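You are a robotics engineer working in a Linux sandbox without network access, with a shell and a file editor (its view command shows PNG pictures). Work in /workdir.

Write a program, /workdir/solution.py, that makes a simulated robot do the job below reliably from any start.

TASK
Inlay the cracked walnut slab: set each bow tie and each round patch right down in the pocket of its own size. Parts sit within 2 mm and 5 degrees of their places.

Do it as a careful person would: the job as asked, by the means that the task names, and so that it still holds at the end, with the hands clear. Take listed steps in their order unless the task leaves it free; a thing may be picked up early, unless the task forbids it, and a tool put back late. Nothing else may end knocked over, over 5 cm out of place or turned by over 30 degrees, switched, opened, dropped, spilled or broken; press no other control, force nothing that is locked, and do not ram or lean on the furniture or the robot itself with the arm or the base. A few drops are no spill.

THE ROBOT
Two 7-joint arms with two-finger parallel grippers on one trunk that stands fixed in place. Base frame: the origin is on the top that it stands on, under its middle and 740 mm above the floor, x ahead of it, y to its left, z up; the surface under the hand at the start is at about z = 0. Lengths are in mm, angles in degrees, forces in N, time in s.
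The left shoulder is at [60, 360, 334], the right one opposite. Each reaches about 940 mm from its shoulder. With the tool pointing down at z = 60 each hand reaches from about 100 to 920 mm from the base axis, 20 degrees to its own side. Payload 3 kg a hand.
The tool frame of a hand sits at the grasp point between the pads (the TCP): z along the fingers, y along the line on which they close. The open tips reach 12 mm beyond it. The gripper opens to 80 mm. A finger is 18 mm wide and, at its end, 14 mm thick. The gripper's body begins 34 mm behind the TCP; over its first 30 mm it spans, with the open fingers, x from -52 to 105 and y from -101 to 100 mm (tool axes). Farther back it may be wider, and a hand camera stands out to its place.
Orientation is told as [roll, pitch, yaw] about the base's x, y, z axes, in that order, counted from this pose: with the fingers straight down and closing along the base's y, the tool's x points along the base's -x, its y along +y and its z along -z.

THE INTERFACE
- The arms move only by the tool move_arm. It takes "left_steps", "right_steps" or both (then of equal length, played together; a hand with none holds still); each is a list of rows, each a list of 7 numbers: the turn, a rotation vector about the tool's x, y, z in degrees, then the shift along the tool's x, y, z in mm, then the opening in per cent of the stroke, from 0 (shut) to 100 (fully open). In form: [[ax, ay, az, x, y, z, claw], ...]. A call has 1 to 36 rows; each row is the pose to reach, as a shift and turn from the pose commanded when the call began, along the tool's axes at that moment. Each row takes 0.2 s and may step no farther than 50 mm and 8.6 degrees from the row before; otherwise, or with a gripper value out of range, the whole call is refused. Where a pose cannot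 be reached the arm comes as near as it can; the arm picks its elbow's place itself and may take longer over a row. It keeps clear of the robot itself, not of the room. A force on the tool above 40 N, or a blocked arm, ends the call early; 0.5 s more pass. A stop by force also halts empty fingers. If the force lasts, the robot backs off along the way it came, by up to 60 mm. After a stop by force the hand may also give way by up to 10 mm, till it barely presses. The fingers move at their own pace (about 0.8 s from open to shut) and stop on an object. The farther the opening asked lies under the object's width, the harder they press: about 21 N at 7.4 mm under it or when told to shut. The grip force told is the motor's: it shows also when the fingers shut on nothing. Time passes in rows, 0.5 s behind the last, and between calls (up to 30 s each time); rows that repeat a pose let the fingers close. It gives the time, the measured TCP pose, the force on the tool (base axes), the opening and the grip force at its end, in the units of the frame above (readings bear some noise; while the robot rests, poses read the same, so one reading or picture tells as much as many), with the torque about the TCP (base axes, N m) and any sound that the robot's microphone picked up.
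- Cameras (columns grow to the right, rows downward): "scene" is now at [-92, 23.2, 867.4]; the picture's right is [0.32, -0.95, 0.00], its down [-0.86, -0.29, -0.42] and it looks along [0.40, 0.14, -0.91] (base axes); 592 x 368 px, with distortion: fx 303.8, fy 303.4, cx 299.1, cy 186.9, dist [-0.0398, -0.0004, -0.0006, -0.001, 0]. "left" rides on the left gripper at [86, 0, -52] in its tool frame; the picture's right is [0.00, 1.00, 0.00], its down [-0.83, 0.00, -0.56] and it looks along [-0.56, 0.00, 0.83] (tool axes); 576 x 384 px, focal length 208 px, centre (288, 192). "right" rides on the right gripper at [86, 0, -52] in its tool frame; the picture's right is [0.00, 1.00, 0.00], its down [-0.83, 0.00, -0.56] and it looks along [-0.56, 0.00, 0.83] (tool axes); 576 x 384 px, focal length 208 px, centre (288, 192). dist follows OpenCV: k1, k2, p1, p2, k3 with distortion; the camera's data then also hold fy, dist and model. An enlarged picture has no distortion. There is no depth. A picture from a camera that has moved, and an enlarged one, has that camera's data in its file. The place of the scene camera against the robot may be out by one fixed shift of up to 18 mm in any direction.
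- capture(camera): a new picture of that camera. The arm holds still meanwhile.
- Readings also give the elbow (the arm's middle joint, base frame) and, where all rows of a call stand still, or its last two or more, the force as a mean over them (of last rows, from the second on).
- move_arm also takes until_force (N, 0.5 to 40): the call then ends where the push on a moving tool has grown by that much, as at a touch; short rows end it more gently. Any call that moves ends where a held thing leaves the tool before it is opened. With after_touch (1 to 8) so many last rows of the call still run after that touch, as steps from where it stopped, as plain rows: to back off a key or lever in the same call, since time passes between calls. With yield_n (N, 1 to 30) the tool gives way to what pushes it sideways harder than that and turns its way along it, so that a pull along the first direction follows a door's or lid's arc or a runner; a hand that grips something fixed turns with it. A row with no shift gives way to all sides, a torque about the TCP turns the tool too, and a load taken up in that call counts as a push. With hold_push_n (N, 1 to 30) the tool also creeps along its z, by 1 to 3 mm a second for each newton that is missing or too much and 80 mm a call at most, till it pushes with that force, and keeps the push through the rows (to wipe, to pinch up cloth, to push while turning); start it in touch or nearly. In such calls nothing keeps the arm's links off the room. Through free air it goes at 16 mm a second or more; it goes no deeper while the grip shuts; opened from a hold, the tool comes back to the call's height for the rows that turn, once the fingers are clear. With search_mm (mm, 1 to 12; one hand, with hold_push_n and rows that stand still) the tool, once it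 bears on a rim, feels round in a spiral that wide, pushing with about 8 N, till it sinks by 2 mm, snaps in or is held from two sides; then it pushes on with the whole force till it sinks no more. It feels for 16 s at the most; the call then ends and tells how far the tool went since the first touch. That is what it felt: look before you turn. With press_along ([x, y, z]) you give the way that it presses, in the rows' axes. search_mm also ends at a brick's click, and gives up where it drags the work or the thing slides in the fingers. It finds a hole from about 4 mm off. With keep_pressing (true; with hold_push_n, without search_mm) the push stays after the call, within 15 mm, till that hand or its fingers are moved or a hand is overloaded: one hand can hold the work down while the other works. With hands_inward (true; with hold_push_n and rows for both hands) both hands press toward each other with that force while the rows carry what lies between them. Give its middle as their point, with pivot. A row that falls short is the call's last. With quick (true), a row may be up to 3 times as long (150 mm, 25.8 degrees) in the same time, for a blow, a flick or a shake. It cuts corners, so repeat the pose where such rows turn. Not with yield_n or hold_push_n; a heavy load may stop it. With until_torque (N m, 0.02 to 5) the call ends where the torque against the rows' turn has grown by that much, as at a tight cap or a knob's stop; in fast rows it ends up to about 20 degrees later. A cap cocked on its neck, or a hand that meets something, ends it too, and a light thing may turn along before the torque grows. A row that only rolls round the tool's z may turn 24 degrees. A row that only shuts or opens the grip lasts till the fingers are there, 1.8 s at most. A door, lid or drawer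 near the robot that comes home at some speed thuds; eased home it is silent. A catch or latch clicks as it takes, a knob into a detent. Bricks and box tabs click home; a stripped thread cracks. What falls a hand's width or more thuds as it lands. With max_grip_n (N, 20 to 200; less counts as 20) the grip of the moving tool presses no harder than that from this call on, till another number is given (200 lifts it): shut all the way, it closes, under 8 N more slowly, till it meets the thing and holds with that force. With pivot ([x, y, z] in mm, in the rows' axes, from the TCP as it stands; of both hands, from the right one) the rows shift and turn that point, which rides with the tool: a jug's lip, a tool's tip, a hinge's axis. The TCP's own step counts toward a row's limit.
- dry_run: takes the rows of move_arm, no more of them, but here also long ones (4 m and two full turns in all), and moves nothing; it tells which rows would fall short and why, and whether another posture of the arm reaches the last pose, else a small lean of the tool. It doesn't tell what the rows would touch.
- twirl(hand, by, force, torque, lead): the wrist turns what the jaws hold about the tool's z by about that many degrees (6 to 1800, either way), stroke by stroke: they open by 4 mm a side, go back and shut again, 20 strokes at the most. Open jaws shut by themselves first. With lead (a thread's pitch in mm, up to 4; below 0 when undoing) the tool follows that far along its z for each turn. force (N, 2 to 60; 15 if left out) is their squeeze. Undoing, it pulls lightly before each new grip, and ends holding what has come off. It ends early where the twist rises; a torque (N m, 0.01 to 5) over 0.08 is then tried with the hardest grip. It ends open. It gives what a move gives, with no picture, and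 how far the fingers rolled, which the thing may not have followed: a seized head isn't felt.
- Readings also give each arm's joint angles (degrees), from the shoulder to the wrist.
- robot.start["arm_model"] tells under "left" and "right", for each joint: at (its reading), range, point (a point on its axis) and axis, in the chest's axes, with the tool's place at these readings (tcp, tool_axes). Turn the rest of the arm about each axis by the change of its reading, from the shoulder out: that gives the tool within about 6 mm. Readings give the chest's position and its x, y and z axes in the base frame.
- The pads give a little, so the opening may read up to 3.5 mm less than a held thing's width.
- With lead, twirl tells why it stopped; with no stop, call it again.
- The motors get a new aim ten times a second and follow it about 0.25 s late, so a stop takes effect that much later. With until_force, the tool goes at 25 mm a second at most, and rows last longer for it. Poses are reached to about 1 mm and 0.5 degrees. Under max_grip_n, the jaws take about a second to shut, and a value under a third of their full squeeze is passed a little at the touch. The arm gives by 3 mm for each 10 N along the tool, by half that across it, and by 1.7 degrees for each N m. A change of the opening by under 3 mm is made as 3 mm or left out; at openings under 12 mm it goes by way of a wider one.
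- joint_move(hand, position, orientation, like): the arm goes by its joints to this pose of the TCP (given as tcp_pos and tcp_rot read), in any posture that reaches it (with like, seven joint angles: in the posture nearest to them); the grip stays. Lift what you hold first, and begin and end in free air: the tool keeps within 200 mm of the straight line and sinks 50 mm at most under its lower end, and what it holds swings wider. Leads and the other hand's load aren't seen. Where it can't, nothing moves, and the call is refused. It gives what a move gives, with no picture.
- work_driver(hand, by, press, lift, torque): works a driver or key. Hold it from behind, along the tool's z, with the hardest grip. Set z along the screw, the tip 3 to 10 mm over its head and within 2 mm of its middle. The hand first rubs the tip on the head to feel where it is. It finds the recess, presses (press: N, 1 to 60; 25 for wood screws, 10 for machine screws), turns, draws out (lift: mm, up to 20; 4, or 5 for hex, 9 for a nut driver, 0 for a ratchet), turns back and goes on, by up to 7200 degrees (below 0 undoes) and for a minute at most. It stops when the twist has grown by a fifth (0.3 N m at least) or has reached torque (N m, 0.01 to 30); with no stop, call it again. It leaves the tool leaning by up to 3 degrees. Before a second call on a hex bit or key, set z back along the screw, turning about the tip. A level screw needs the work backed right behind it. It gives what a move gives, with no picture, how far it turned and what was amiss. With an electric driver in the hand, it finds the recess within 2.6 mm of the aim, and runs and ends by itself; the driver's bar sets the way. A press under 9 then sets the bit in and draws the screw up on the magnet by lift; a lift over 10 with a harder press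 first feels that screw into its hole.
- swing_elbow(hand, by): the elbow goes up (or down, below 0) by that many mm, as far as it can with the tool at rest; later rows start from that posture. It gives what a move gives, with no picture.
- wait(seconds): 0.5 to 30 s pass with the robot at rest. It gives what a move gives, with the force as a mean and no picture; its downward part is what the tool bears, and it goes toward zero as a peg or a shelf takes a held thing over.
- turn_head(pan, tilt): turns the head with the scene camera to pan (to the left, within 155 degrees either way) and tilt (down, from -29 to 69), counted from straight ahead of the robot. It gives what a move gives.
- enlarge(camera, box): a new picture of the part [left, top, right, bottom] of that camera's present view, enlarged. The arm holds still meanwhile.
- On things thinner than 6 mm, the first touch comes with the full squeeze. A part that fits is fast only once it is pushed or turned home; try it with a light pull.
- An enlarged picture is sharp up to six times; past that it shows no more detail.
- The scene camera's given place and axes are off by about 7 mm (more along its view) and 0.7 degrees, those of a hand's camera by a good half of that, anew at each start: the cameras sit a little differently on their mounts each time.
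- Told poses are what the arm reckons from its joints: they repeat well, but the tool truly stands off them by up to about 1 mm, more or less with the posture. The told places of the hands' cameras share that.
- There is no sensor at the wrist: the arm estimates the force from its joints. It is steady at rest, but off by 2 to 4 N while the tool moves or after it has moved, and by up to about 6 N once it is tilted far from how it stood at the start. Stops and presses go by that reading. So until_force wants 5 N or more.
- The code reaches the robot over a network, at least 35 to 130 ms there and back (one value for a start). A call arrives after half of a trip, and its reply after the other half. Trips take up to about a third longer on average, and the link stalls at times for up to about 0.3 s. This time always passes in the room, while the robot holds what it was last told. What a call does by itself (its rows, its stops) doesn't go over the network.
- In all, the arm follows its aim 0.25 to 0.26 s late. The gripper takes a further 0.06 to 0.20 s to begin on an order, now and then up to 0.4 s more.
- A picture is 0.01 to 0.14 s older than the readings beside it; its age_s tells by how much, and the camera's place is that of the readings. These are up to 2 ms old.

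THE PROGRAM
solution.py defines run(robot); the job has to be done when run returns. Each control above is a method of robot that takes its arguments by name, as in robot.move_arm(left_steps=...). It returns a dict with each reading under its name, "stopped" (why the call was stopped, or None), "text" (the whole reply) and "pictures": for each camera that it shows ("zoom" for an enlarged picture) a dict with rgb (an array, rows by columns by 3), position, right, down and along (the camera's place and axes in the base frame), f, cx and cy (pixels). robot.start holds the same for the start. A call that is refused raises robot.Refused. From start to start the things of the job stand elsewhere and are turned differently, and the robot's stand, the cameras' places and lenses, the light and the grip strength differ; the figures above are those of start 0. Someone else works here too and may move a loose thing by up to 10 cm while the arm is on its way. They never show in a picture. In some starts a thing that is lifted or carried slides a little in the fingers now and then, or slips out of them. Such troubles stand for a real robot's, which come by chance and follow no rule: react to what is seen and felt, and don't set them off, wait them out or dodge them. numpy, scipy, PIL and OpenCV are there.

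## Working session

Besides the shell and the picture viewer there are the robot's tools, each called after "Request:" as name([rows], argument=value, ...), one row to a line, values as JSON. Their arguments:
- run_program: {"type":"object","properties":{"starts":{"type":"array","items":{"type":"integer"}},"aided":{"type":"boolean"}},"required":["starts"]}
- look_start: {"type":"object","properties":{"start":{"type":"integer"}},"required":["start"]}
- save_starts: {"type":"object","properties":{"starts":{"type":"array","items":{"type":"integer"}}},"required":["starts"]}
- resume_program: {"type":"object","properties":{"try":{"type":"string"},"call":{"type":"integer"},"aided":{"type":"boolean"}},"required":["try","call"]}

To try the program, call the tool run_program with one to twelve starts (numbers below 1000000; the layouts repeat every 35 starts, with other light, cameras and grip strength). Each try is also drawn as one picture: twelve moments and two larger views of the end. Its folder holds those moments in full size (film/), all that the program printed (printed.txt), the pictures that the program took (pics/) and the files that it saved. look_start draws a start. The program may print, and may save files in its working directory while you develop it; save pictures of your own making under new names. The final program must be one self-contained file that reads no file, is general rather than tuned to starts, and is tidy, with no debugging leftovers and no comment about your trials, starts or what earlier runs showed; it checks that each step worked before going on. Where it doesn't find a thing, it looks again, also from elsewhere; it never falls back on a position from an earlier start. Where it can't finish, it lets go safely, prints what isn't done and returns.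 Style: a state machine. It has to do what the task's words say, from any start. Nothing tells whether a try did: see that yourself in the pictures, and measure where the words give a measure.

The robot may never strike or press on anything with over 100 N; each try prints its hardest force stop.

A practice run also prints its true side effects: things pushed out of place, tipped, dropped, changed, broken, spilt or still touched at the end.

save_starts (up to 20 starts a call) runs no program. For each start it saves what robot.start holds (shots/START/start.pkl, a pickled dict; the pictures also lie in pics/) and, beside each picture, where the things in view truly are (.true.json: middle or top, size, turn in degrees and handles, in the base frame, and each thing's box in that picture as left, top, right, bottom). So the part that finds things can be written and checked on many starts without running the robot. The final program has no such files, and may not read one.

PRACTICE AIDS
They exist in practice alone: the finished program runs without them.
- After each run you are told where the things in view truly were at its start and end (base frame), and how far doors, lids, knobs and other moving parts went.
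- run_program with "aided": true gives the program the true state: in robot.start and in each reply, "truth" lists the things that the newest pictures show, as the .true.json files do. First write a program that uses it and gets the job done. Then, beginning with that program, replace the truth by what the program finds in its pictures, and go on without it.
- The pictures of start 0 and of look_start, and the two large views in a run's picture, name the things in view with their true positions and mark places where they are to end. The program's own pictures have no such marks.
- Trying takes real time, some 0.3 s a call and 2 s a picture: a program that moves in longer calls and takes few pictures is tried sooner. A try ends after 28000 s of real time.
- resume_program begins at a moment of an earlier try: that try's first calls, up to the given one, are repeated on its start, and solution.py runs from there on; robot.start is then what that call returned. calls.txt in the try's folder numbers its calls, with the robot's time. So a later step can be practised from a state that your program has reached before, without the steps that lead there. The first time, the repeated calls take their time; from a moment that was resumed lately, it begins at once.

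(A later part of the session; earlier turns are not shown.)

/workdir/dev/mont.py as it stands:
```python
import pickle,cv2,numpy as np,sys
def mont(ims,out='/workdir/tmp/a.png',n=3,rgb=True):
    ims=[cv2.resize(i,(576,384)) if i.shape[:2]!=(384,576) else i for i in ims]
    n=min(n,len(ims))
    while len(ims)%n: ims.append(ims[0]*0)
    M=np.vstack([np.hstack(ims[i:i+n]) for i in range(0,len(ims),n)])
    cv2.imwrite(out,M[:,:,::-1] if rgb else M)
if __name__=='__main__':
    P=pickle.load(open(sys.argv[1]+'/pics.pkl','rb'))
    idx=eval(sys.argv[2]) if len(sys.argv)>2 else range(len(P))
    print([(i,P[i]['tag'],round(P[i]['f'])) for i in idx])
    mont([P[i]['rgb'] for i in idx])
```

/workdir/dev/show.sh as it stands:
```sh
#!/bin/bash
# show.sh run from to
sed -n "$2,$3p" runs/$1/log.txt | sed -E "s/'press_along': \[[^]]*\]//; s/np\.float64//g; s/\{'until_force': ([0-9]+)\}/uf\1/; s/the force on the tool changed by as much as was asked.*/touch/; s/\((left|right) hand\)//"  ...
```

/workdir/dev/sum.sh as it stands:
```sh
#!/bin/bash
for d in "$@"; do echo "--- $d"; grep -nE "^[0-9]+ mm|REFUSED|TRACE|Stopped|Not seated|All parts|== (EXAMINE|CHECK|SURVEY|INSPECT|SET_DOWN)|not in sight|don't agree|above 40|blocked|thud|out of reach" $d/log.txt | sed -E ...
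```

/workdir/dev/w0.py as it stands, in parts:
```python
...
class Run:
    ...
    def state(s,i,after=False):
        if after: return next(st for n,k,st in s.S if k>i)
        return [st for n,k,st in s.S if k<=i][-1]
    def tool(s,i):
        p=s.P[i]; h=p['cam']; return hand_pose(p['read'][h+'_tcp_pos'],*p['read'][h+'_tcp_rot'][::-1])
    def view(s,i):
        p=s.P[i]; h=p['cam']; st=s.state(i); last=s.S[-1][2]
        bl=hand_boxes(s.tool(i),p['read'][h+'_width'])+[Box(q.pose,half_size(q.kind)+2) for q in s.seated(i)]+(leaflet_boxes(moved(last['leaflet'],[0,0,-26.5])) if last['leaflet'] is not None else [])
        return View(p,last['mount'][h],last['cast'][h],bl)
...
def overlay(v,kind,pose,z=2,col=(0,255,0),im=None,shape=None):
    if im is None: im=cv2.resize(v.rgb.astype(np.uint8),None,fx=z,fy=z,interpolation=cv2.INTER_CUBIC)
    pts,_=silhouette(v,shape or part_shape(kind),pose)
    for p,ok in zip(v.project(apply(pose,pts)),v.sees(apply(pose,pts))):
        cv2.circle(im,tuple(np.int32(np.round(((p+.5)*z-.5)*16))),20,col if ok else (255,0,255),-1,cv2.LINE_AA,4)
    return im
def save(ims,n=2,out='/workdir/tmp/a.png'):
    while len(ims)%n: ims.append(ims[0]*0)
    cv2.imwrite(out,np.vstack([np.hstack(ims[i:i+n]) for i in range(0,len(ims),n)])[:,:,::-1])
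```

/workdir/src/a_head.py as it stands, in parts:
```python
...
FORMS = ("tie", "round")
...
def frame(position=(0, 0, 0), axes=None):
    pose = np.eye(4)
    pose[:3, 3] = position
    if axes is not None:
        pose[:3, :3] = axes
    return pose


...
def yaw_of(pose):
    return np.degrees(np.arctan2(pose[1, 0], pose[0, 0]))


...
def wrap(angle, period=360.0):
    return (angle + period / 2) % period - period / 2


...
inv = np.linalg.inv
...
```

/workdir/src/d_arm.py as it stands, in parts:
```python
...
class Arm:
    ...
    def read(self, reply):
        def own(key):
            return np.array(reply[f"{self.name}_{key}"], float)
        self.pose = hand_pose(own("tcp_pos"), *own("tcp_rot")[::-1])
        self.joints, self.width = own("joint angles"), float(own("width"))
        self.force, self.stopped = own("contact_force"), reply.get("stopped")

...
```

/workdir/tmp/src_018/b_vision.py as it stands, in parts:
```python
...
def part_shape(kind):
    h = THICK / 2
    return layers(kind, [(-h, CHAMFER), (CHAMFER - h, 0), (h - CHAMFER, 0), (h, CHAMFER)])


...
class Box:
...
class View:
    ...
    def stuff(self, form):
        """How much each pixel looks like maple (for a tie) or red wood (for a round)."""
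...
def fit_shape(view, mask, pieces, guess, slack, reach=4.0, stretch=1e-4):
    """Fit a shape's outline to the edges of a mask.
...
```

```bash
cd /workdir; dev/show.sh 022_start14 440 462 260; echo; dev/show.sh 022_start18 375 398 260; echo; dev/show.sh 022_start26 690 735 260
```

```text
#311 t439.4 move_ l uf10 [367.5, -9.4, 65.1] [-0.4, 0.9, -11.1] F [0.7, 1.1, 0.2] w 29.7 q [47, 20, 3, 140, 0, 21, 39] 
#312 t440.9 move_ l  [367.4, -9.3, 65.2] [-0.4, 0.9, -11.6] F [0.2, 0.9, 0.6] w 12.5 q [47, 20, 3, 140, -1, 21, 39] 
#313 t442.0 move_ l  [367.6, -8.8, 106.1] [-0.7, 0.3, -11.1] F [0.0, 0.3, -2.0] w 12.5 q [46, 13, 4, 141, 0, 25, 39] 
#314 enlarge left pic60
  fit measure_in_hand [367.8  -7.8  92.6] -11.2 seen 0.63 agree 0.98 scale 1.0
  inhand [-0.1  1.1 13.5] [ 0.003 -0.028 -1.   ]
== CARRY ('tie', 60)
#315 t443.2 joint l  [415.3, -23.1, 99.8] [-1.7, 0.3, -11.7] F [-0.2, 2.2, -1.1] w 12.5 q [45, 19, 2, 133, 2, 27, 33] 
== AIM ('tie', 60)
#316 enlarge left pic61
  fit measure_in_hand [415.  -22.8  86.4] -11.6 seen 0.63 agree 0.98 scale 1.0
#317 enlarge left pic62
  inhand [ 0.3  0.7 13.4] [ 0.005 -0.03  -1.   ]
  pocket [389.7, -16.7, 39.0, -11.9] goal [390.0, -17.0, 52.9, 168.0]
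== INSERT ('tie', 60)
#318 t444.5 move_ l  [390.4, -17.7, 84.2] [-1.6, 0.2, -12.1] F [1.0, 0.6, -0.7] w 0.0 q [47, 19, 2, 137, 2, 23, 34] ['stopped in row 2 : the held thing left the tool; the commanded pose is now the measured one']
#319 t445.5 move_ l  [390.1, -16.5, 72.2] [-1.6, 0.3, -12.1] F [0.0, 1.7, 0.0] w 0.0 q [47, 20, 2, 137, 2, 22, 34] ['stopped in row 1 : the force on the tool passed its limit at 40 N (the readings are from after the ']
#320 t446.7 wait r {'seconds': 0.6} [490.8, -619.2, 430.1] [-0.1, 0.2, -29.9] F [-0.6, -1.2, -1.0] w 0.0 q [-29, -10, -2, 116, 0, 75, -1] []
60 mm bow tie: slipped out of the fingers
== RECOVER ('tie', 60)
#321 t448.7 joint l  [411.1, -41.2, 154.6] [3.1, 14.4, -28.2] F [1.2, 1.0, -2.3] w 0.0 q [46, 19, 2, 119, 2, 57, 19] []
#322 t450.4 joint l  [408.0, -33.6, 280.4] [-0.1, 29.9, -45.0] F [0.1, 0.3, -0.8] w 0.0 q [44, 18, 4, 100, 0, 92, 4] []
#323 t452.1 move_ l  [407.9, -33.7, 280.3] [0.0, 30.0, -45.0] F [0.0, 0.9, -0.2] w 80.1 q [44, 18, 4, 100, 0, 92, 4] []

  inhand [ 0.2 -1.  13.2] [-0.001 -0.006 -1.   ]
== CARRY ('tie', 60)
#274 t383.2 joint l  [418.3, 149.7, 96.4] [0.0, 0.0, -90.4] F [2.1, 1.8, 0.7] w 12.8 q [28, 7, 3, 153, -1, 20, -59] 
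#275 t384.3 joint l  [434.2, 67.2, 99.1] [0.1, 0.1, -110.6] F [1.1, 0.8, 2.3] w 12.8 q [34, 14, 4, 142, -2, 24, -71] 
#276 t385.5 joint l  [432.4, -19.6, 101.0] [0.0, 0.1, -131.1] F [3.2, 3.1, 1.3] w 12.8 q [42, 20, 4, 131, -3, 29, -84] 
#277 t386.6 joint l  [411.2, -106.9, 101.9] [-0.3, -0.1, -151.6] F [1.1, 2.4, 1.0] w 12.8 q [52, 26, 1, 120, -1, 34, -98] 
#278 t388.4 joint l  [370.9, -189.0, 100.9] [-0.3, -0.2, -171.6] F [1.4, 0.7, 2.2] w 12.8 q [56, 33, 4, 109, -4, 39, -109] 
#279 t389.5 joint l  [312.4, -265.0, 99.8] [-0.3, -0.2, 168.0] F [0.7, 4.0, 1.8] w 12.8 q [64, 39, 4, 97, -4, 44, -122] 
== AIM ('tie', 60)
#280 enlarge left pic47
  fit measure_in_hand [ 312.3 -265.8   86.1] -12.3 seen 0.65 agree 0.98 scale 1.0
#281 enlarge left pic48
  inhand [ 0.1  0.9 13.6] [ 0.    -0.004 -1.   ]
  pocket [337.4, -268.9, 39.0, -12.1] goal [337.5, -268.1, 53.2, -11.7]
== INSERT ('tie', 60)
#282 t390.7 move_ l  [337.4, -268.0, 83.3] [-0.3, 0.1, 168.1] F [-0.4, 3.1, 3.0] w 0.0 q [63, 43, 4, 94, -4, 44, -123] ['stopped in row 2 : the held thing left the tool; the commanded pose is now the measured one']
#283 t391.7 move_ l  [337.5, -268.0, 72.5] [-0.3, 0.2, 168.1] F [0.3, 1.8, 2.4] w 0.0 q [63, 44, 4, 94, -4, 43, -123] ['stopped in row 1 : the force on the tool passed its limit at 40 N (the readings are from after the ']
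#284 t392.9 wait r {'seconds': 0.6} [490.6, -619.4, 429.8] [-0.1, 0.0, -30.0] F [-0.5, -0.7, 1.1] w 29.8 q [-31, -11, 0, 116, 0, 74, -1] []
60 mm bow tie: slipped out of the fingers
== RECOVER ('tie', 60)
#285 t396.1 joint l  [365.0, -268.8, 129.3] [-8.2, -2.7, -123.6] F [2.0, 4.0, 3.3] w 0.0 q [60, 43, 3, 84, 5, 59, -64] []
#286 t398.2 joint l  [371.7, -270.7, 198.3] [-15.3, 10.8, -61.1] F [1.4, 1.8, 3.7] w 0.0 q [60, 42, -1, 74, 16, 75, -6] []
#287 t400.3 joint l  [363.1, -269.2, 281.1] [0.0, 30.1, 0.2] F [4.6, 0.9, 1.8] w 0.0 q [60, 42, -5, 64, 28, 92, 52] []
#288 t402.1 move_ l  [363.3, -269.0, 280.9] [0.0, 30.0, 0.2] F [3.5, 1.0, 2.4] w 80.1 q [60, 42, -5, 64, 28, 92, 52] []

#482 t661.6 move_ l uf10 [284.4, 475.0, 23.9] [0.0, 14.8, 30.0] F [2.6, 0.2, 0.4] w 47.5 q [-28, 10, 1, 170, 2, 15, 1] 
#483 t663.3 move_ l  [284.5, 475.1, 23.8] [0.0, 14.8, 30.0] F [2.5, 0.1, 0.7] w 33.5 q [-28, 10, 1, 170, 2, 15, 1] 
#484 t664.5 move_ l  [293.2, 481.2, 65.0] [0.0, 14.8, 30.0] F [-0.7, -0.7, -2.9] w 33.5 q [-28, 0, 1, 170, 2, 25, 1] 
#485 enlarge left pic84
  fit measure_in_hand [293.6 480.1  52.1] -0.0 seen 0.86 agree 0.97 scale 1.0
  inhand [-3.1 -1.1 12.5] [ 0.261  0.002 -0.965]
== CARRY ('round', 35)
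#486 t666.0 joint l  [323.7, 409.5, 72.8] [-0.5, 15.0, 7.3] F [1.5, 0.9, -1.1] w 33.5 q [-19, -2, 9, 169, 0, 28, -3] 
#487 t667.5 joint l  [332.9, 332.8, 82.0] [-0.7, 14.7, -15.5] F [0.9, 0.8, -1.3] w 33.5 q [4, -4, 2, 169, -3, 30, -6] 
#488 t669.5 joint l  [319.2, 257.2, 90.2] [-0.3, 14.9, -37.8] F [1.2, -0.8, -2.2] w 33.5 q [12, -5, 11, 168, -5, 32, -10] 
#489 t670.7 joint l  [285.1, 186.3, 99.5] [-0.2, 15.2, -60.1] F [1.2, 0.8, -0.3] w 33.5 q [32, -6, 7, 167, -8, 34, -14] 
== AIM ('round', 35)
#490 enlarge left pic85
  fit measure_in_hand [285.7 186.   86.3] -90.0 seen 0.89 agree 0.98 scale 1.0
#491 enlarge left pic86
  inhand [-4.   0.4 12.6] [ 0.27   0.008 -0.963]
  pocket [282.1, 190.1, 39.0, -0.0] goal [281.4, 190.2, 52.7, 120.1]
== INSERT ('round', 35)
#492 t671.6 move_ l  [281.3, 190.3, 82.2] [0.5, 15.5, -59.8] F [-0.9, 0.3, 0.1] w 33.5 q [31, -3, 8, 168, -11, 30, -11] 
#493 t672.4 move_ l  [281.1, 191.0, 69.7] [0.7, 16.0, -59.8] F [-1.6, -0.1, -0.3] w 33.5 q [31, 0, 7, 167, -14, 28, -8] 
#494 t673.7 move_ l uf7 [281.6, 190.2, 62.5] [0.5, 15.7, -59.8] F [0.6, 1.3, 0.1] w 33.8 q [31, 2, 7, 167, -15, 26, -8] ['stopped in row 4 : touch
#495 t675.6 move_ l {'hold_push_n': 8, } [281.7, 190.4, 53.2] [0.1, 15.8, -63.3] F [0.4, 1.8, 0.0] w 33.8 q [30, 5, 7, 166, -18, 24, -8] ['stopped in row 7 : the force on the tool passed its limit at 40 N (the readings are from after the ']
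#496 t676.7 wait r {'seconds': 0.6} [489.8, -619.2, 430.1] [0.0, 0.2, -29.7] F [0.8, 1.8, 0.1] w 80.0 q [-30, -11, -1, 116, 0, 75, -1] []
#497 t677.9 move_ l  [281.6, 190.5, 53.2] [0.0, 15.8, -63.3] F [0.5, 1.7, 0.1] w 43.8 q [30, 5, 7, 166, -18, 24, -8] []
#498 t679.1 move_ l  [281.6, 190.4, 78.6] [0.0, 15.8, -63.4] F [0.9, -0.3, -2.3] w 43.8 q [31, -2, 8, 168, -13, 30, -13] []
== PRESS ('round', 35)
#499 t680.4 move_ l  [281.6, 190.4, 78.5] [0.0, 15.8, -63.4] F [0.7, -0.3, -2.3] w 0.0 q [31, -2, 8, 168, -13, 30, -13] []
#500 t683.1 move_ l uf8 [280.7, 193.6, 64.1] [0.0, 15.8, -63.4] F [0.7, 0.6, -0.4] w 0.0 q [30, 2, 8, 168, -16, 26, -10] ['stopped in row 11 : touch
#501 t684.3 move_ l {'hold_push_n': 13, } [280.8, 193.5, 63.9] [0.0, 15.8, -63.4] F [-2.5, 3.8, 13.4] w 0.0 q [30, 2, 8, 168, -16, 26, -10] []
#502 t685.3 move_ l  [279.9, 193.3, 92.0] [0.0, 15.7, -63.4] F [-0.3, 0.4, -0.4] w 0.0 q [31, -6, 8, 168, -11, 32, -14] []
== CHOOSE ('round', 35)
  way left [247.6, -334.0, 23.4, 60.0] tilt 0 cost 117 w 30 46 taker None
== APPROACH ('round', 30)
#503 t688.2 joint l  [219.2, 89.5, 142.0] [0.5, 15.8, -63.1] F [1.1, 1.6, -1.9] w 0.0 q [46, -10, 14, 161, 2, 45, -4] []
#504 t690.0 joint l  [218.6, -50.7, 77.7] [-5.2, 22.5, -107.6] F [-1.6, 0.6, -1.1] w 0.0 q [30, 26, 41, 132, -32, 55, -11] []
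#505 t691.8 joint l  [307.8, -229.5, 115.5] [0.0, 0.2, -120.0] F [-0.8, -0.6, -1.4] w 0.0 q [12, 61, 67, 102, -64, 64, -18] []
#506 t693.2 joint l  [247.7, -333.5, 65.3] [0.1, 0.0, -119.9] F [0.0, 0.6, -0.8] w 0.0 q [35, 70, 58, 80, -62, 64, -17] []
#507 t694.6 move_ l  [247.7, -333.3, 65.3] [0.1, -0.1, -119.9] F [0.2, 0.4, -0.9] w 46.4 q [35, 70, 58, 80, -62, 64, -17] []
#508 enlarge left pic87
  fit fit_part [ 250.  -333.7   10.7] 0.0 seen 1.0 agree 0.99 scale 1.002
== PICK ('round', 30)
#509 t695.9 move_ l uf10 [249.9, -333.6, 49.1] [0.1, -0.1, -119.9] F [-0.2, 0.0, -0.4] w 46.4 q [36, 71, 56, 79, -62, 63, -18] []
#510 t697.5 move_ l uf10 [249.8, -333.7, 23.7] [-0.1, 0.2, -120.2] F [0.2, 0.0, -0.7] w 46.4 q [37, 73, 55, 77, -63, 62, -18] []
#511 t699.0 move_ l  [249.9, -333.7, 23.6] [-0.1, 0.2, -120.2] F [0.3, -0.1, -0.7] w 28.9 q [37, 73, 55, 77, -63, 62, -18] []
#512 t700.2 move_ l  [250.2, -334.2, 65.9] [-0.1, 0.2, -120.2] F [0.6, 0.7, -2.1] w 28.9 q [36, 69, 57, 79, -60, 64, -18] []
#513 enlarge left pic88
```

```bash
cd /workdir; dev/show.sh 022_start24 525 610 200
```

```text
== CHOOSE ('tie', 60)
  way right [498.2, -149.1, 23.5, -100.5] tilt 0 cost 3 w 11.7 27.7 taker None
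== APPROACH ('tie', 48)
#376 t545.4 joint r  [498.1, -150.0, 65.6] [0.0, -0.2, 79.6] F [-1.1, 2.1, 0.9] w 0.0 q [23, 20, 2, 140, -2, 20, -53] 
#377 t546.8 move_ r  [497.9, -149.5, 65.4] [-0.1, -0.2, 79.7] F [-2.0, 0.7, 0.8] w 28.0 q [23, 20, 2, 140, -2, 20, -53] 
#378 enlarge right pic65
  fit fit_part [ 499.1 -149.9   10.7] 79.8 seen 1.0 agree 0.99 scale 1.001
== PICK ('tie', 48)
#379 t548.1 move_ r uf10 [499.2, -149.7, 49.3] [-0.1, -0.2, 79.7] F [-1.1, 1.1, 1.7] w 28.0 q [23, 23, 2, 139, -2, 18, -52] 
#380 t549.6 move_ r uf10 [499.1, -150.0, 23.5] [0.1, 0.3, 79.7] F [-0.7, 0.7, 2.9] w 28.0 q [24, 27, 2, 137, -3, 16, -52] 
#381 t551.0 move_ r  [499.0, -150.0, 23.5] [0.1, 0.3, 79.7] F [-0.7, 0.7, 3.1] w 11.0 q [24, 27, 2, 137, -3, 16, -52] 
#382 t552.2 move_ r  [499.6, -150.3, 65.4] [0.2, 0.3, 79.6] F [-0.5, -0.9, -0.5] w 10.8 q [23, 20, 2, 139, -3, 21, -52] 
#383 enlarge right pic66
  fit measure_in_hand [ 501.1 -150.4   52.6] 79.5 seen 0.64 agree 0.98 scale 1.0
  inhand [-0.3 -1.5 12.8] [ 0.001  0.004 -1.   ]
== CARRY ('tie', 48)
#384 t553.6 joint r  [461.8, -98.9, 76.8] [0.1, 0.3, 108.2] F [-0.2, -0.8, 1.5] w 10.8 q [31, 17, 2, 141, -2, 22, -73] 
#385 t554.8 joint r  [418.8, -53.7, 88.9] [0.4, 0.1, 136.6] F [0.9, -1.1, 0.7] w 10.8 q [37, 15, 3, 142, -2, 23, -94] 
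#386 t556.1 joint r  [370.2, -15.2, 99.5] [0.4, 0.1, 165.7] F [-0.9, 0.3, 1.9] w 10.8 q [48, 12, 0, 144, -1, 24, -117] 
== AIM ('tie', 48)
#387 enlarge right pic67
  fit measure_in_hand [371.2 -12.7  86.3] 162.5 seen 0.77 agree 0.85 scale 1.0
#388 enlarge right pic68
  inhand [ 0.3 -2.8 13.2] [ 0.007  0.011 -1.   ]
  pocket [386.7, -15.0, 39.0, -15.0] goal [385.8, -17.5, 52.7, -11.7]
== INSERT ('tie', 48)
#389 t557.0 move_ r  [385.8, -17.3, 81.9] [0.3, 0.3, 168.5] F [-0.7, 1.4, 0.5] w 10.8 q [46, 16, 0, 142, -2, 22, -121] 
#390 t557.8 move_ r  [384.8, -17.4, 70.0] [0.7, 0.5, 168.1] F [-2.3, -1.6, 2.9] w 10.8 q [46, 18, 0, 142, -2, 20, -119] 
#391 t559.2 move_ r uf7 [386.2, -17.4, 62.3] [0.6, 0.5, 168.0] F [-1.6, 0.3, 0.9] w 10.8 q [46, 19, 0, 142, -2, 20, -120] ['stopped in row 4 : touch
#392 t564.5 move_ r {'hold_push_n': 11, , 'search_mm': 3.5} [387.5, -20.6, 62.1] [0.4, 0.6, 167.3] F [-3.8, -1.5, 3.1] w 11.0 q [46, 19, 0, 142, -3, 19, -119] ['the right tool went since the first tou
#393 t565.6 wait r {'seconds': 0.6} [387.6, -20.6, 62.1] [0.4, 0.6, 167.3] F [-2.8, -0.5, -0.2] w 10.8 q [46, 19, 0, 142, -3, 19, -119] 
#394 t566.8 move_ r  [387.4, -20.9, 91.9] [0.4, 0.6, 167.3] F [-0.2, 1.2, 0.1] w 10.8 q [45, 14, 1, 143, -2, 23, -119] 
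48 mm bow tie: didn't go in
== CARRY ('tie', 48)
#395 t567.7 joint r  [370.7, -14.6, 99.9] [0.5, 0.5, 168.2] F [-0.4, -0.2, 0.5] w 10.8 q [46, 12, 2, 144, -3, 24, -118] 
== AIM ('tie', 48)
#396 enlarge right pic69
  fit measure_in_hand [372.  -12.2  87.1] 165.1 seen 0.77 agree 0.84 scale 1.0
#397 enlarge right pic70
  inhand [ 0.6 -2.7 12.8] [ 0.013  0.007 -1.   ]
  pocket [386.8, -15.3, 39.0, -15.0] goal [385.4, -17.7, 52.3, -11.8]
== INSERT ('tie', 48)
#398 t568.6 move_ r  [385.6, -17.5, 82.1] [0.4, 0.8, 168.3] F [-0.8, 1.1, 2.3] w 10.8 q [47, 16, -1, 142, -2, 22, -120] 
#399 t569.4 move_ r  [384.6, -17.7, 69.5] [0.4, 0.8, 168.3] F [-0.4, 0.8, 3.3] w 10.8 q [47, 18, -1, 142, -2, 20, -120] 
#400 t570.8 move_ r uf7 [385.0, -17.8, 61.8] [0.4, 0.8, 168.3] F [-1.1, -0.2, 2.2] w 10.8 q [47, 19, -1, 142, -2, 19, -120] ['stopped in row 4 : touch
#401 t578.6 move_ r {'hold_push_n': 11, , 'search_mm': 3.5} [383.1, -14.0, 61.6] [0.8, 0.4, 165.4] F [-1.4, -1.0, 4.9] w 10.8 q [47, 19, 0, 141, -2, 20, -116] ['the right tool went since the first tou
#402 t579.7 wait r {'seconds': 0.6} [383.2, -14.1, 61.6] [0.8, 0.4, 165.4] F [-1.1, -0.6, 4.6] w 10.8 q [47, 19, 0, 141, -2, 20, -116] 
#403 t581.1 move_ r  [382.9, -15.0, 91.1] [0.9, 0.3, 165.3] F [-1.1, 1.0, -0.2] w 10.8 q [47, 14, 0, 142, -2, 24, -117] 
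48 mm bow tie: didn't go in
== CARRY ('tie', 48)
#404 t582.0 joint r  [370.7, -14.8, 99.7] [0.4, 0.8, 168.1] F [-0.6, 0.3, -0.6] w 10.8 q [51, 12, -3, 144, -1, 24, -119] 
== AIM ('tie', 48)
#405 enlarge right pic71
  fit measure_in_hand [371.9 -12.6  87.7] 164.7 seen 0.77 agree 0.86 scale 1.0
#406 enlarge right pic72
  inhand [ 0.6 -2.5 12. ] [ 0.02   0.005 -1.   ]
  pocket [387.0, -15.2, 39.0, -14.9] goal [385.8, -17.4, 51.5, -11.5]
== INSERT ('tie', 48)
#407 t582.9 move_ r  [385.3, -18.1, 80.9] [0.2, 1.2, 168.6] F [-1.1, 0.4, 3.1] w 10.8 q [50, 16, -3, 143, -1, 21, -121] 
#408 t583.7 move_ r  [386.0, -16.5, 68.9] [0.2, 1.3, 168.6] F [-1.3, 0.9, 2.3] w 10.8 q [49, 18, -3, 142, -1, 19, -121] 
#409 t585.1 move_ r uf7 [385.4, -16.7, 61.1] [0.4, 0.9, 168.3] F [1.2, -1.0, 2.4] w 10.8 q [49, 19, -2, 142, -1, 19, -121] ['stopped in row 4 : touch
#410 t591.1 move_ r {'hold_push_n': 11, , 'search_mm': 3.5} [386.5, -16.4, 51.4] [0.0, 0.7, 165.3] F [-0.5, 0.7, 3.3] w 10.8 q [48, 21, -2, 142, 0, 17, -118] ['the right tool went since the first touc
#411 t592.2 wait r {'seconds': 0.6} [386.5, -16.4, 51.4] [0.0, 0.7, 165.4] F [-0.3, 0.1, 3.0] w 10.8 q [48, 21, -2, 141, 0, 17, -118] 
#412 t593.4 move_ r  [386.5, -16.4, 51.3] [0.0, 0.7, 165.4] F [-0.5, 0.0, 2.4] w 20.8 q [48, 21, -2, 141, 0, 17, -118] 
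#413 t594.3 move_ r  [386.5, -16.1, 78.1] [0.0, 0.7, 165.3] F [-1.6, -0.6, -0.6] w 20.8 q [48, 17, -1, 142, -1, 21, -118] 
== PRESS ('tie', 48)
#414 t595.5 move_ r  [386.5, -16.1, 78.0] [0.0, 0.7, 165.3] F [-1.6, -0.6, -0.6] w 0.0 q [48, 17, -1, 142, -1, 21, -118] 
#415 t598.2 move_ r uf8 [386.2, -16.1, 62.4] [0.0, 0.7, 165.3] F [-0.6, 0.1, 2.4] w 0.0 q [48, 19, -1, 142, -1, 19, -118] ['stopped in row 11 : touch
#416 t599.3 move_ r {'hold_push_n': 13, } [386.3, -16.0, 62.3] [-0.1, 0.6, 165.4] F [-3.4, -3.8, 14.8] w 0.0 q [48, 19, -1, 142, -1, 19, -118] 
#417 t600.3 move_ r  [386.2, -15.7, 89.7] [0.0, 0.7, 165.4] F [-1.6, -0.5, 0.3] w 0.0 q [47, 15, -1, 142, -1, 22, -118] 
== CHOOSE ('tie', 48)
  way left [276.3, 475.5, 23.4, 98.3] tilt 0 cost 184 w 11.7 27.7 taker None
== APPROACH ('tie', 48)
#418 t602.8 joint r  [542.8, -177.6, 191.4] [-0.2, 0.7, 100.1] F [-1.8, 1.5, 1.0] w 0.0 q [23, 6, -2, 134, -1, 40, -79] 
#419 t604.5 joint r  [583.9, -408.6, 308.3] [-0.4, -0.1, 34.6] F [-2.2, 0.9, 0.3] w 0.0 q [10, -2, -15, 125, -1, 57, -39] 
#420 t606.3 joint r  [489.2, -619.5, 429.6] [0.1, 0.1, -30.1] F [0.1, 0.2, 2.2] w 0.0 q [-29, -11, -2, 116, 0, 75, -1] 
#421 t608.2 joint l  [490.7, 719.4, 308.5] [34.0, -1.6, 7.2] F [1.1, -1.2, -1.0] w 80.0 q [-24, -2, -10, 130, -46, 44, 5] 
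#422 t610.1 joint l  [473.7, 637.1, 159.5] [34.2, 9.8, -37.3] F [1.0, -1.5, -1.2] w 80.0 q [-6, 7, -30, 143, -91, 14, 11] 
#423 t612.1 joint l  [275.8, 475.4, 64.9] [0.1, 0.2, -81.7] F [2.6, 0.9, 2.0] w 80.0 q [10, 17, -51, 157, -132, -17, 12] 
#424 t613.4 move_ l  [275.9, 475.5, 64.9] [0.0, 0.2, -81.7] F [2.5, 0.7, 1.7] w 28.0 q [10, 17, -51, 157, -132, -17, 12] 
#425 enlarge left pic73
  fit fit_part [276.3 475.4  10.7] -81.7 seen 1.0 agree 1.0 scale 1.001
== PICK ('tie', 48)
#426 t614.7 move_ l uf10 [276.2, 474.4, 49.5] [0.0, -0.3, -81.7] F [1.4, 0.7, 0.7] w 28.0 q [-1, 18, -41, 158, -125, -14, 4] 
#427 t616.3 move_ l uf10 [277.1, 476.1, 23.4] [-0.1, -0.1, -81.7] F [1.1, -0.7, 1.9] w 28.0 q [-26, 19, -19, 159, -118, -7, -7] 
#428 t617.7 move_ l  [277.1, 476.1, 23.5] [-0.1, -0.1, -81.7] F [1.2, -0.7, 2.0] w 10.8 q [-26, 19, -19, 159, -118, -7, -7] 
```

```bash
cd /workdir; cat dev/w0.py; python3 dev/mont.py runs/022_start24 "[66,67,69,68]"
```

```text
import pickle,glob,sys,time
for f in sorted(glob.glob('/workdir/src/[a-g]_*.py')): exec(compile(open(f).read(),f,'exec'))
sys.path.insert(0,'/workdir/dev')
from mont import mont
class Run:
    def __init__(s,d):
        s.P=pickle.load(open(f'/workdir/runs/{d}/pics.pkl','rb')); s.S=pickle.load(open(f'/workdir/runs/{d}/state.pkl','rb'))
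    def state(s,i,after=False):
        if after: return next(st for n,k,st in s.S if k>i)
        return [st for n,k,st in s.S if k<=i][-1]
    def tool(s,i):
        p=s.P[i]; h=p['cam']; return hand_pose(p['read'][h+'_tcp_pos'],*p['read'][h+'_tcp_rot'][::-1])
    def view(s,i):
        p=s.P[i]; h=p['cam']; st=s.state(i); last=s.S[-1][2]
        bl=hand_boxes(s.tool(i),p['read'][h+'_width'])+[Box(q.pose,half_size(q.kind)+2) for q in s.seated(i)]+(leaflet_boxes(moved(last['leaflet'],[0,0,-26.5])) if last['leaflet'] is not None else [])
        return View(p,last['mount'][h],last['cast'][h],bl)
    def seated(s,i): return [Part(k,Pocket(k,T).seat) for k,T,f in s.state(i)['pockets'] if f]
    def parts(s,i): return [Part(k,T) for k,T in s.state(i)['parts']]
    def slab(s): return Box(s.S[-1][2]['slab'],np.array([235,133,19.5]))
def overlay(v,kind,pose,z=2,col=(0,255,0),im=None,shape=None):
    if im is None: im=cv2.resize(v.rgb.astype(np.uint8),None,fx=z,fy=z,interpolation=cv2.INTER_CUBIC)
    pts,_=silhouette(v,shape or part_shape(kind),pose)
    for p,ok in zip(v.project(apply(pose,pts)),v.sees(apply(pose,pts))):
        cv2.circle(im,tuple(np.int32(np.round(((p+.5)*z-.5)*16))),20,col if ok else (255,0,255),-1,cv2.LINE_AA,4)
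    return im
def save(ims,n=2,out='/workdir/tmp/a.png'):
    while len(ims)%n: ims.append(ims[0]*0)
    cv2.imwrite(out,np.vstack([np.hstack(ims[i:i+n]) for i in range(0,len(ims),n)])[:,:,::-1])
[(66, '#383', 526), (67, '#387', 528), (69, '#396', 521), (68, '#388', 898)]
```

View /workdir/tmp/a.png

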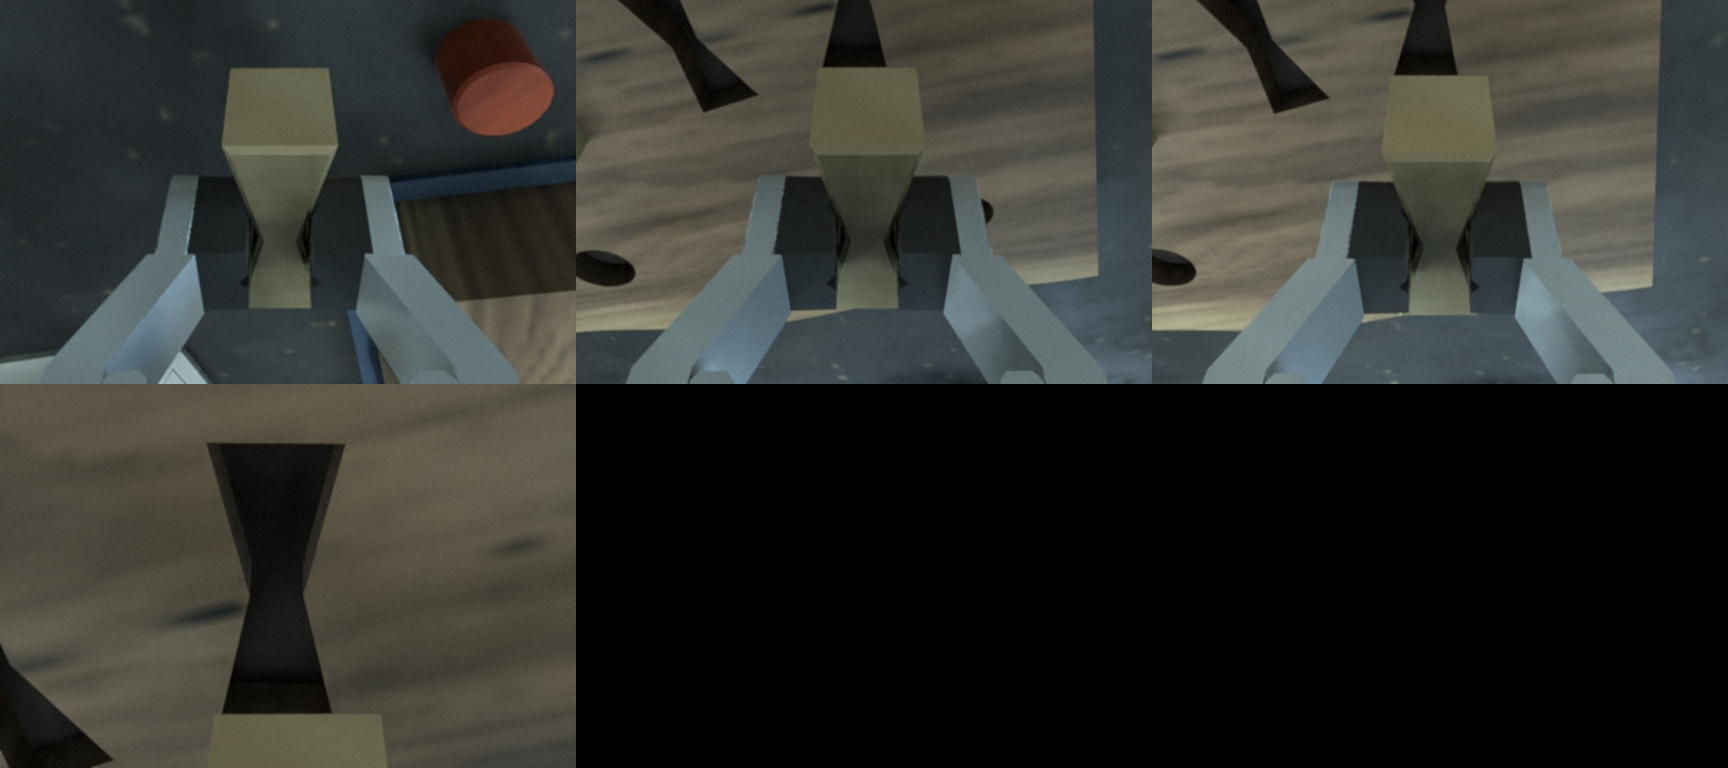

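```bash
cd /workdir; cat > dev/r1.py <<'E'
exec(open('/workdir/dev/w0.py').read())
R=Run('022_start24'); kind=('tie',48)
ims=[]
for i in (67,):
    v=R.view(i); T=R.tool(i); ih=R.state(i)['in_hand']
    f=fit_shape(v,v.stuff('tie'),part_shape(kind),T@ih,[3,2,3,3,6,3],4)
    print((inv(T)@f.pose).round(3),f.seen,f.agree)
    ims.append(overlay(v,kind,f.pose)); ims.append(overlay(v,kind,T@ih))
    m=cv2.resize(np.uint8(v.stuff('tie')*255),None,fx=2,fy=2); ims.append(np.dstack([m]*3))
save([i[:,300:850] for i in ims],3)
E
python3 dev/r1.py
```

```text
[[-9.9800e-01 -5.7000e-02  7.0000e-03  3.0500e-01]
 [-5.7000e-02  9.9800e-01  1.1000e-02 -2.8020e+00]
 [-7.0000e-03  1.0000e-02 -1.0000e+00  1.3214e+01]
 [ 0.0000e+00  0.0000e+00  0.0000e+00  1.0000e+00]] 0.7716535433070866 0.8469387755102041
```

View /workdir/tmp/a.png

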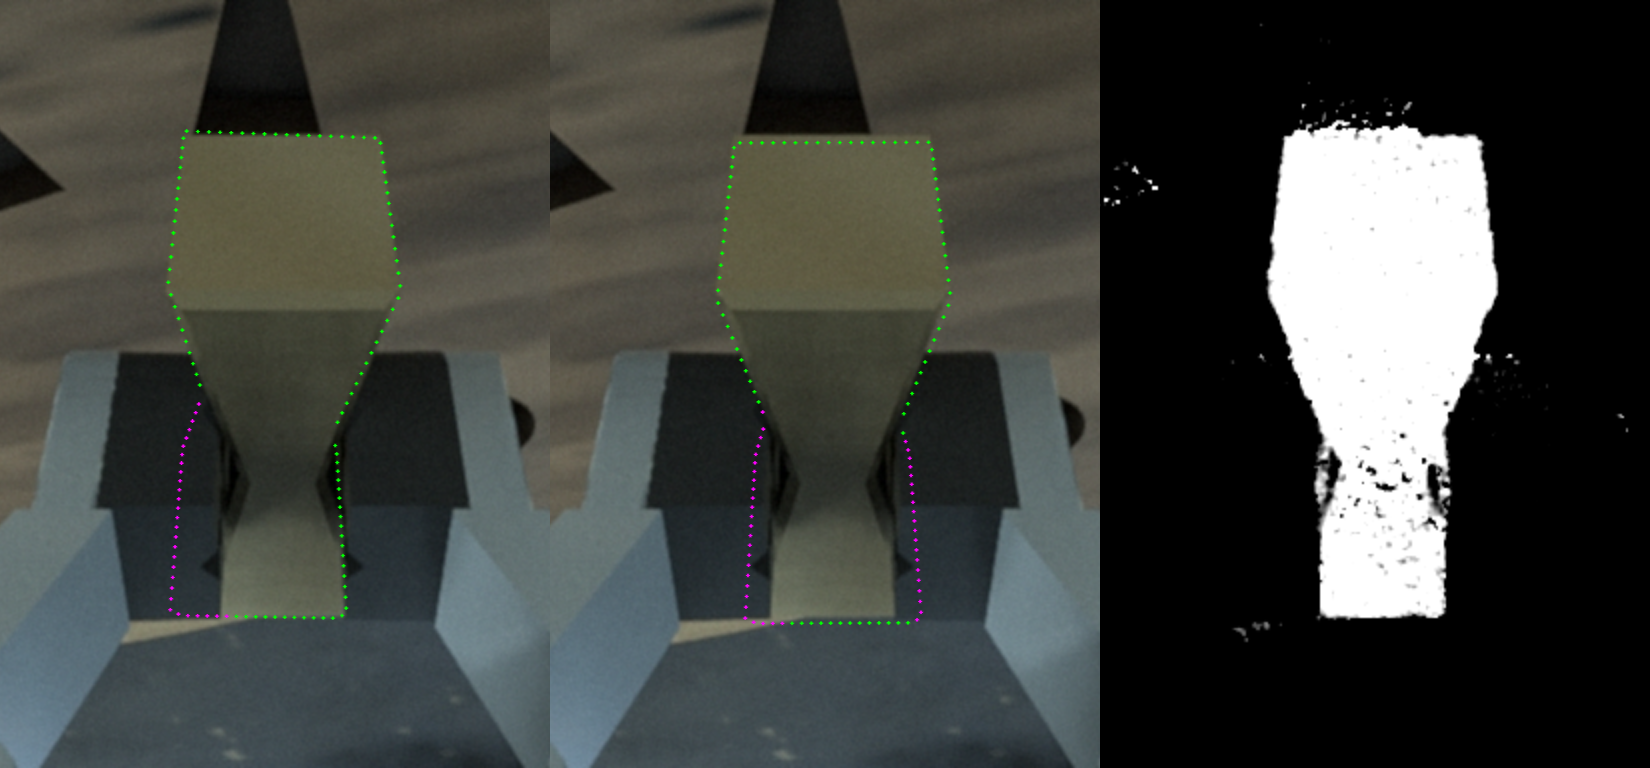

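```bash
cd /workdir; cat > dev/r2.py <<'E'
exec(open('/workdir/dev/w0.py').read())
import re,os
from multiprocessing import Pool
def hb(m):
    def hand_boxes(tool,width):
        boxes = [Box(tool @ frame([0, 0, -64]), np.array([24, 105, 31]))]
        for s in (-1, 1):
            boxes.append(Box(tool @ frame([0, s * (width / 2 + 9-m/2), 0]), np.array([11, 8.5+m/2, 14])))
            boxes.append(Box(tool @ frame([0, s * (width / 2 + 19), -22]), np.array([13, 15, 13])))
        return boxes
    return hand_boxes
def one(d):
    global hand_boxes
    R=Run(d); L=open(f'/workdir/runs/{d}/log.txt').read().split('\n'); out=[]
    for n,l in enumerate(L):
        if l.startswith('== AIM'):
            kind=eval(l[7:]); i=int(re.search(r'pic(\d+)',L[n+1]).group(1)); ih=R.state(i)['in_hand']; T=R.tool(i); r=[]
            for m in (0,2,3):
                hand_boxes=hb(m); v=R.view(i)
                f=fit_shape(v,v.stuff(kind[0]),part_shape(kind),T@ih,[3,2,3,3,6,3 if kind[0]=='tie' else 0],4)
                h=inv(T)@f.pose
                r.append([*(h[:3,3]-ih[:3,3]),wrap(yaw_of(h),180) if kind[0]=='tie' else 0,f.seen,f.agree])
            out.append((d,i,kind,np.array(r)))
    return out
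ds=[os.path.basename(d) for d in glob.glob('/workdir/runs/022_*')+glob.glob('/workdir/runs/018_*')]
with Pool(6) as p: O=sum(p.map(one,ds),[])
np.set_printoptions(suppress=True,precision=2,linewidth=200)
for form in FORMS:
    A=np.array([o[3] for o in O if o[2][0]==form]); print(form,len(A))
    for k in range(3): print(' sd',A[:,k,:4].std(0),'max',np.abs(A[:,k,:4]).max(0),'seen min',A[:,k,4].min(),'agree pct',np.percentile(A[:,k,5],[0,2,5,20]))
for o in O:
    if np.abs(o[3][:,3]).max()>1.2 or o[3][:,5].min()<0.8 or np.abs(o[3][0,:2]-o[3][2,:2]).max()>0.5: print(o[:3],*o[3])
E
nproc; python3 dev/r2.py
```

```text
2
tie 171
 sd [0.98 0.98 0.86 0.54] max [2.56 2.49 3.96 3.39] seen min 0.6090225563909775 agree pct [0.05 0.82 0.84 0.95]
 sd [0.97 0.98 0.81 0.26] max [2.58 2.48 4.02 1.16] seen min 0.5581395348837209 agree pct [0.03 0.83 0.87 0.96]
 sd [0.97 0.98 0.81 0.26] max [2.56 2.48 3.92 1.19] seen min 0.5413533834586466 agree pct [0.03 0.85 0.89 0.96]
round 108
 sd [0.93 0.84 1.28 0.  ] max [3.17 2.63 6.83 0.  ] seen min 0.7555555555555555 agree pct [0.84 0.87 0.89 0.92]
 sd [0.94 0.84 1.28 0.  ] max [3.35 2.6  6.79 0.  ] seen min 0.45555555555555555 agree pct [0.88 0.92 0.95 1.  ]
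 sd [0.93 0.84 1.27 0.  ] max [3.31 2.59 6.8  0.  ] seen min 0.3888888888888889 agree pct [0.93 0.94 0.95 1.  ]
('022_start4', 39, ('tie', 72)) [1.14 1.44 0.45 0.25 0.63 0.8 ] [1.14 1.45 0.46 0.23 0.6  0.84] [1.14 1.45 0.46 0.23 0.58 0.86]
('022_start24', 67, ('tie', 48)) [ 0.56 -1.3   0.45  3.24  0.77  0.85] [ 0.58 -0.21  0.35  0.44  0.59  1.  ] [ 0.59 -0.21  0.35  0.45  0.57  1.  ]
('022_start24', 69, ('tie', 48)) [ 0.33  0.06 -0.38  3.14  0.77  0.84] [ 0.31  1.13 -0.48  0.4   0.6   0.96] [ 0.2   1.23 -0.37  0.2   0.57  0.99]
('022_start24', 71, ('tie', 48)) [-0.06  0.27 -0.83  3.39  0.77  0.86] [ 0.06  1.4  -1.02  0.51  0.59  0.97] [ 0.07  1.4  -1.02  0.52  0.57  0.97]
('022_start14', 81, ('tie', 48)) [ 0.89  0.18  1.09 -2.64  0.77  0.74] [ 0.98 -0.93  0.77  0.17  0.59  0.89] [ 0.98 -0.93  0.77  0.17  0.58  0.92]
('018_start3', 83, ('round', 20)) [ 0.35  0.28 -3.15  0.    0.76  0.91] [ 0.66  0.23 -3.41  0.    0.51  0.96] [ 0.86  0.22 -3.58  0.    0.46  1.  ]
('018_start15', 42, ('tie', 60)) [ 1.84 -1.3   3.69 -0.06  0.63  0.05] [0.27 0.6  0.49 0.28 0.59 0.03] [0.27 0.6  0.49 0.28 0.58 0.03]
('018_start19', 85, ('tie', 48)) [ 0.03 -1.95  0.24  1.52  0.66  0.9 ] [ 0.04 -1.81  0.24  1.16  0.57  0.93] [ 0.06 -1.83  0.18  1.19  0.56  0.94]
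('018_start23', 73, ('round', 20)) [-1.11  0.46  3.34  0.    0.8   1.  ] [-0.88  0.43  3.18  0.    0.56  1.  ] [-0.07  0.43  2.67  0.    0.46  1.  ]
```

```bash
cd /workdir; dev/sum.sh runs/022_start{18,25}; n=$(grep -n "off its seat" runs/022_start25/log.txt | head -1 | cut -d: -f1); dev/show.sh 022_start25 $((n-16)) $((n+1)) 200; n=$(grep -n "no way to the pocket" runs/022_start18/log.txt | head -1 | cut -d: -f1); dev/show.sh 022_start18 $((n-22)) $((n+1)) 330
```

```text
--- runs/022_start18
61:SURVEY |329:SET_DOWN|393:60 mm bow tie: slipped out of the fingers|403:EXAMINE|726:#517 REF it found no way there; no|728:20 mm round patch: no way to the pocket|729:SET_DOWN|773:#553 REF it found no way there; no|775:20 mm round patch: no way to the pocket|776:SET_DOWN|809:20 mm round patch: no longer where it was|904:INSPECT|910:All parts are seated.|
--- runs/022_start25
61:SURVEY |142:SET_DOWN|338:#238 t333.1 move_ l {'until_force': 10} [168.1, -254.1, 23.9] [0.1, 30.1, 94.8] F [-2.7, 1.2, 0.1] w 39.3 q [78, 43, -3, 123, -24, -16, -164] ["le|340:60 mm bow tie: the fingers don't get round it|361:SET_DOWN|509:48 mm bow tie: stands 2.3 mm off its seat|518:EXAMINE|772:INSPECT|778:All parts are seated.|
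  fit measure_in_hand [ 397.1 -166.9   86.3] -171.9 seen 0.65 agree 1.0 scale 1.0
#346 enlarge right pic60
  inhand [-0.6 -1.  12.8] [-0.009  0.007 -1.   ]
  pocket [383.0, -168.8, 39.0, 7.9] goal [382.2, -168.0, 52.3, -171.3]
== INSERT ('tie', 48)
#347 t476.1 move_ r  [382.9, -168.5, 82.4] [0.4, -0.5, 9.1] F [1.0, -1.8, 1.3] w 11.6 q [27, 5, 3, 160, -1, 13, 22] 
#348 t476.9 move_ r  [382.2, -167.9, 68.8] [0.4, -0.5, 8.6] F [0.6, -1.4, -0.1] w 11.6 q [23, 8, 7, 160, -4, 11, 25] 
#349 t478.5 move_ r uf7 [381.5, -168.1, 56.6] [0.4, -0.3, 8.6] F [-1.2, 0.9, -0.3] w 11.2 q [23, 11, 6, 160, -6, 9, 26] ['stopped in row 5 : touch
#350 t479.7 wait r {'seconds': 0.6} [381.6, -168.1, 56.6] [0.4, -0.3, 8.5] F [-0.9, 0.9, -0.5] w 11.2 q [23, 11, 6, 160, -6, 9, 26] 
#351 t480.9 move_ r  [382.4, -167.9, 56.8] [0.4, -0.3, 8.6] F [1.3, 0.2, 0.5] w 21.2 q [23, 11, 6, 160, -6, 9, 26] 
#352 t482.1 move_ r  [382.4, -168.1, 82.9] [0.4, -0.4, 8.6] F [0.1, -1.2, 1.2] w 21.2 q [22, 5, 8, 160, -2, 14, 24] 
== PRESS ('tie', 48)
#353 t483.3 move_ r  [382.4, -168.1, 82.8] [0.4, -0.4, 8.5] F [0.1, -1.2, 1.1] w 0.0 q [22, 5, 8, 160, -2, 14, 24] 
#354 t485.9 move_ r uf8 [382.5, -167.9, 68.9] [0.4, -0.4, 8.5] F [0.6, -0.4, 2.3] w 0.0 q [22, 8, 7, 160, -4, 11, 25] ['stopped in row 10 : touch
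#355 t487.1 move_ r {'hold_push_n': 13, } [382.5, -167.8, 64.3] [0.4, -0.4, 8.5] F [1.7, 0.3, 0.9] w 0.0 q [23, 9, 7, 160, -5, 10, 26] 
#356 t488.1 move_ r  [382.0, -168.3, 96.6] [0.4, -0.4, 8.5] F [0.2, -0.7, -1.2] w 0.0 q [21, 2, 9, 161, 0, 16, 22] 
48 mm bow tie: stands 2.3 mm off its seat
== RECOVER ('tie', 48)
  fit fit_part [361.8 252.6  10.8] 0.0 seen 1.0 agree 0.98 scale 1.001
== PICK ('round', 20)
#502 t694.7 move_ l uf10 [367.5, 248.9, 48.9] [0.1, -14.7, 150.0] F [1.7, 1.4, 3.4] w 36.0 q [22, 10, -1, 158, -5, 26, -185] []
#503 t696.4 move_ l uf10 [361.6, 253.1, 24.5] [-0.2, -15.2, 150.1] F [3.0, 0.2, 3.6] w 36.0 q [22, 15, -2, 158, -6, 22, -184] []
#504 t697.7 move_ l  [361.3, 252.9, 25.4] [-0.2, -15.2, 150.1] F [1.9, 0.1, 5.0] w 18.4 q [22, 15, -2, 158, -6, 22, -184] []
#505 t698.9 move_ l  [371.4, 247.2, 65.1] [-0.2, -15.2, 150.1] F [0.2, 3.4, 0.8] w 18.4 q [21, 7, 0, 158, -5, 30, -185] []
#506 enlarge left pic79
  fit measure_in_hand [371.3 246.1  50.3] 0.0 seen 0.81 agree 0.99 scale 1.0
  inhand [ 4.3  1.1 14.1] [-0.251  0.005 -0.968]
== CARRY ('round', 20)
#507 t700.9 joint l  [371.7, 247.2, 95.1] [-0.2, -15.0, 150.0] F [-0.2, 2.2, 0.6] w 18.4 q [21, 1, 0, 158, -4, 35, -185] []
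#508 t702.1 joint l  [412.0, 157.6, 93.5] [-5.4, -14.6, 150.3] F [2.3, 3.0, 2.9] w 18.4 q [26, 10, 5, 145, -9, 40, -172] []
#509 t703.2 joint l  [425.1, 52.5, 90.7] [-8.3, -12.9, 151.0] F [0.3, 3.1, 0.9] w 18.4 q [24, 20, 17, 131, -16, 46, -156] []
#510 t704.4 joint l  [413.7, -56.6, 91.3] [-9.0, -9.8, 152.9] F [1.6, 3.2, 0.5] w 18.4 q [26, 30, 25, 117, -22, 50, -142] []
#511 t705.5 joint l  [387.1, -159.8, 101.2] [-7.2, -6.6, 157.4] F [1.9, 2.3, 0.4] w 18.4 q [30, 39, 32, 103, -27, 55, -128] []
#512 t706.6 joint l  [357.8, -247.8, 119.2] [-3.3, -4.8, 165.0] F [1.2, 4.4, -2.4] w 18.4 q [32, 48, 39, 90, -31, 60, -114] []
#513 t707.8 joint l  [336.7, -316.3, 140.9] [0.9, -5.6, 176.2] F [1.4, 3.2, 1.9] w 18.4 q [35, 57, 46, 76, -36, 64, -100] []
#514 t708.9 joint l  [336.3, -360.8, 155.8] [3.0, -9.3, -168.9] F [0.8, 3.9, 0.9] w 18.4 q [38, 66, 53, 63, -40, 69, -86] []
#515 t710.0 joint l  [356.7, -380.1, 151.4] [0.2, -14.5, -150.0] F [0.5, 1.9, 2.0] w 18.4 q [40, 75, 60, 49, -44, 74, -72] []
#516 t711.1 joint l  [301.7, -383.0, 120.1] [-0.4, -13.8, -149.7] F [-0.2, -0.4, 3.5] w 18.4 q [39, 73, 58, 60, -45, 67, -65] []
#517 joint_move REFUSED it found no way there; nothing moved
#518 t712.3 wait r {'seconds': 0.6} [490.1, -620.1, 429.6] [0.1, 0.0, -30.0] F [-0.4, -0.2, 0.7] w 0.0 q [-31, -11, 0, 116, 0, 74, -1] []
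20 mm round patch: no way to the pocket
== SET_DOWN ('round', 20)
```

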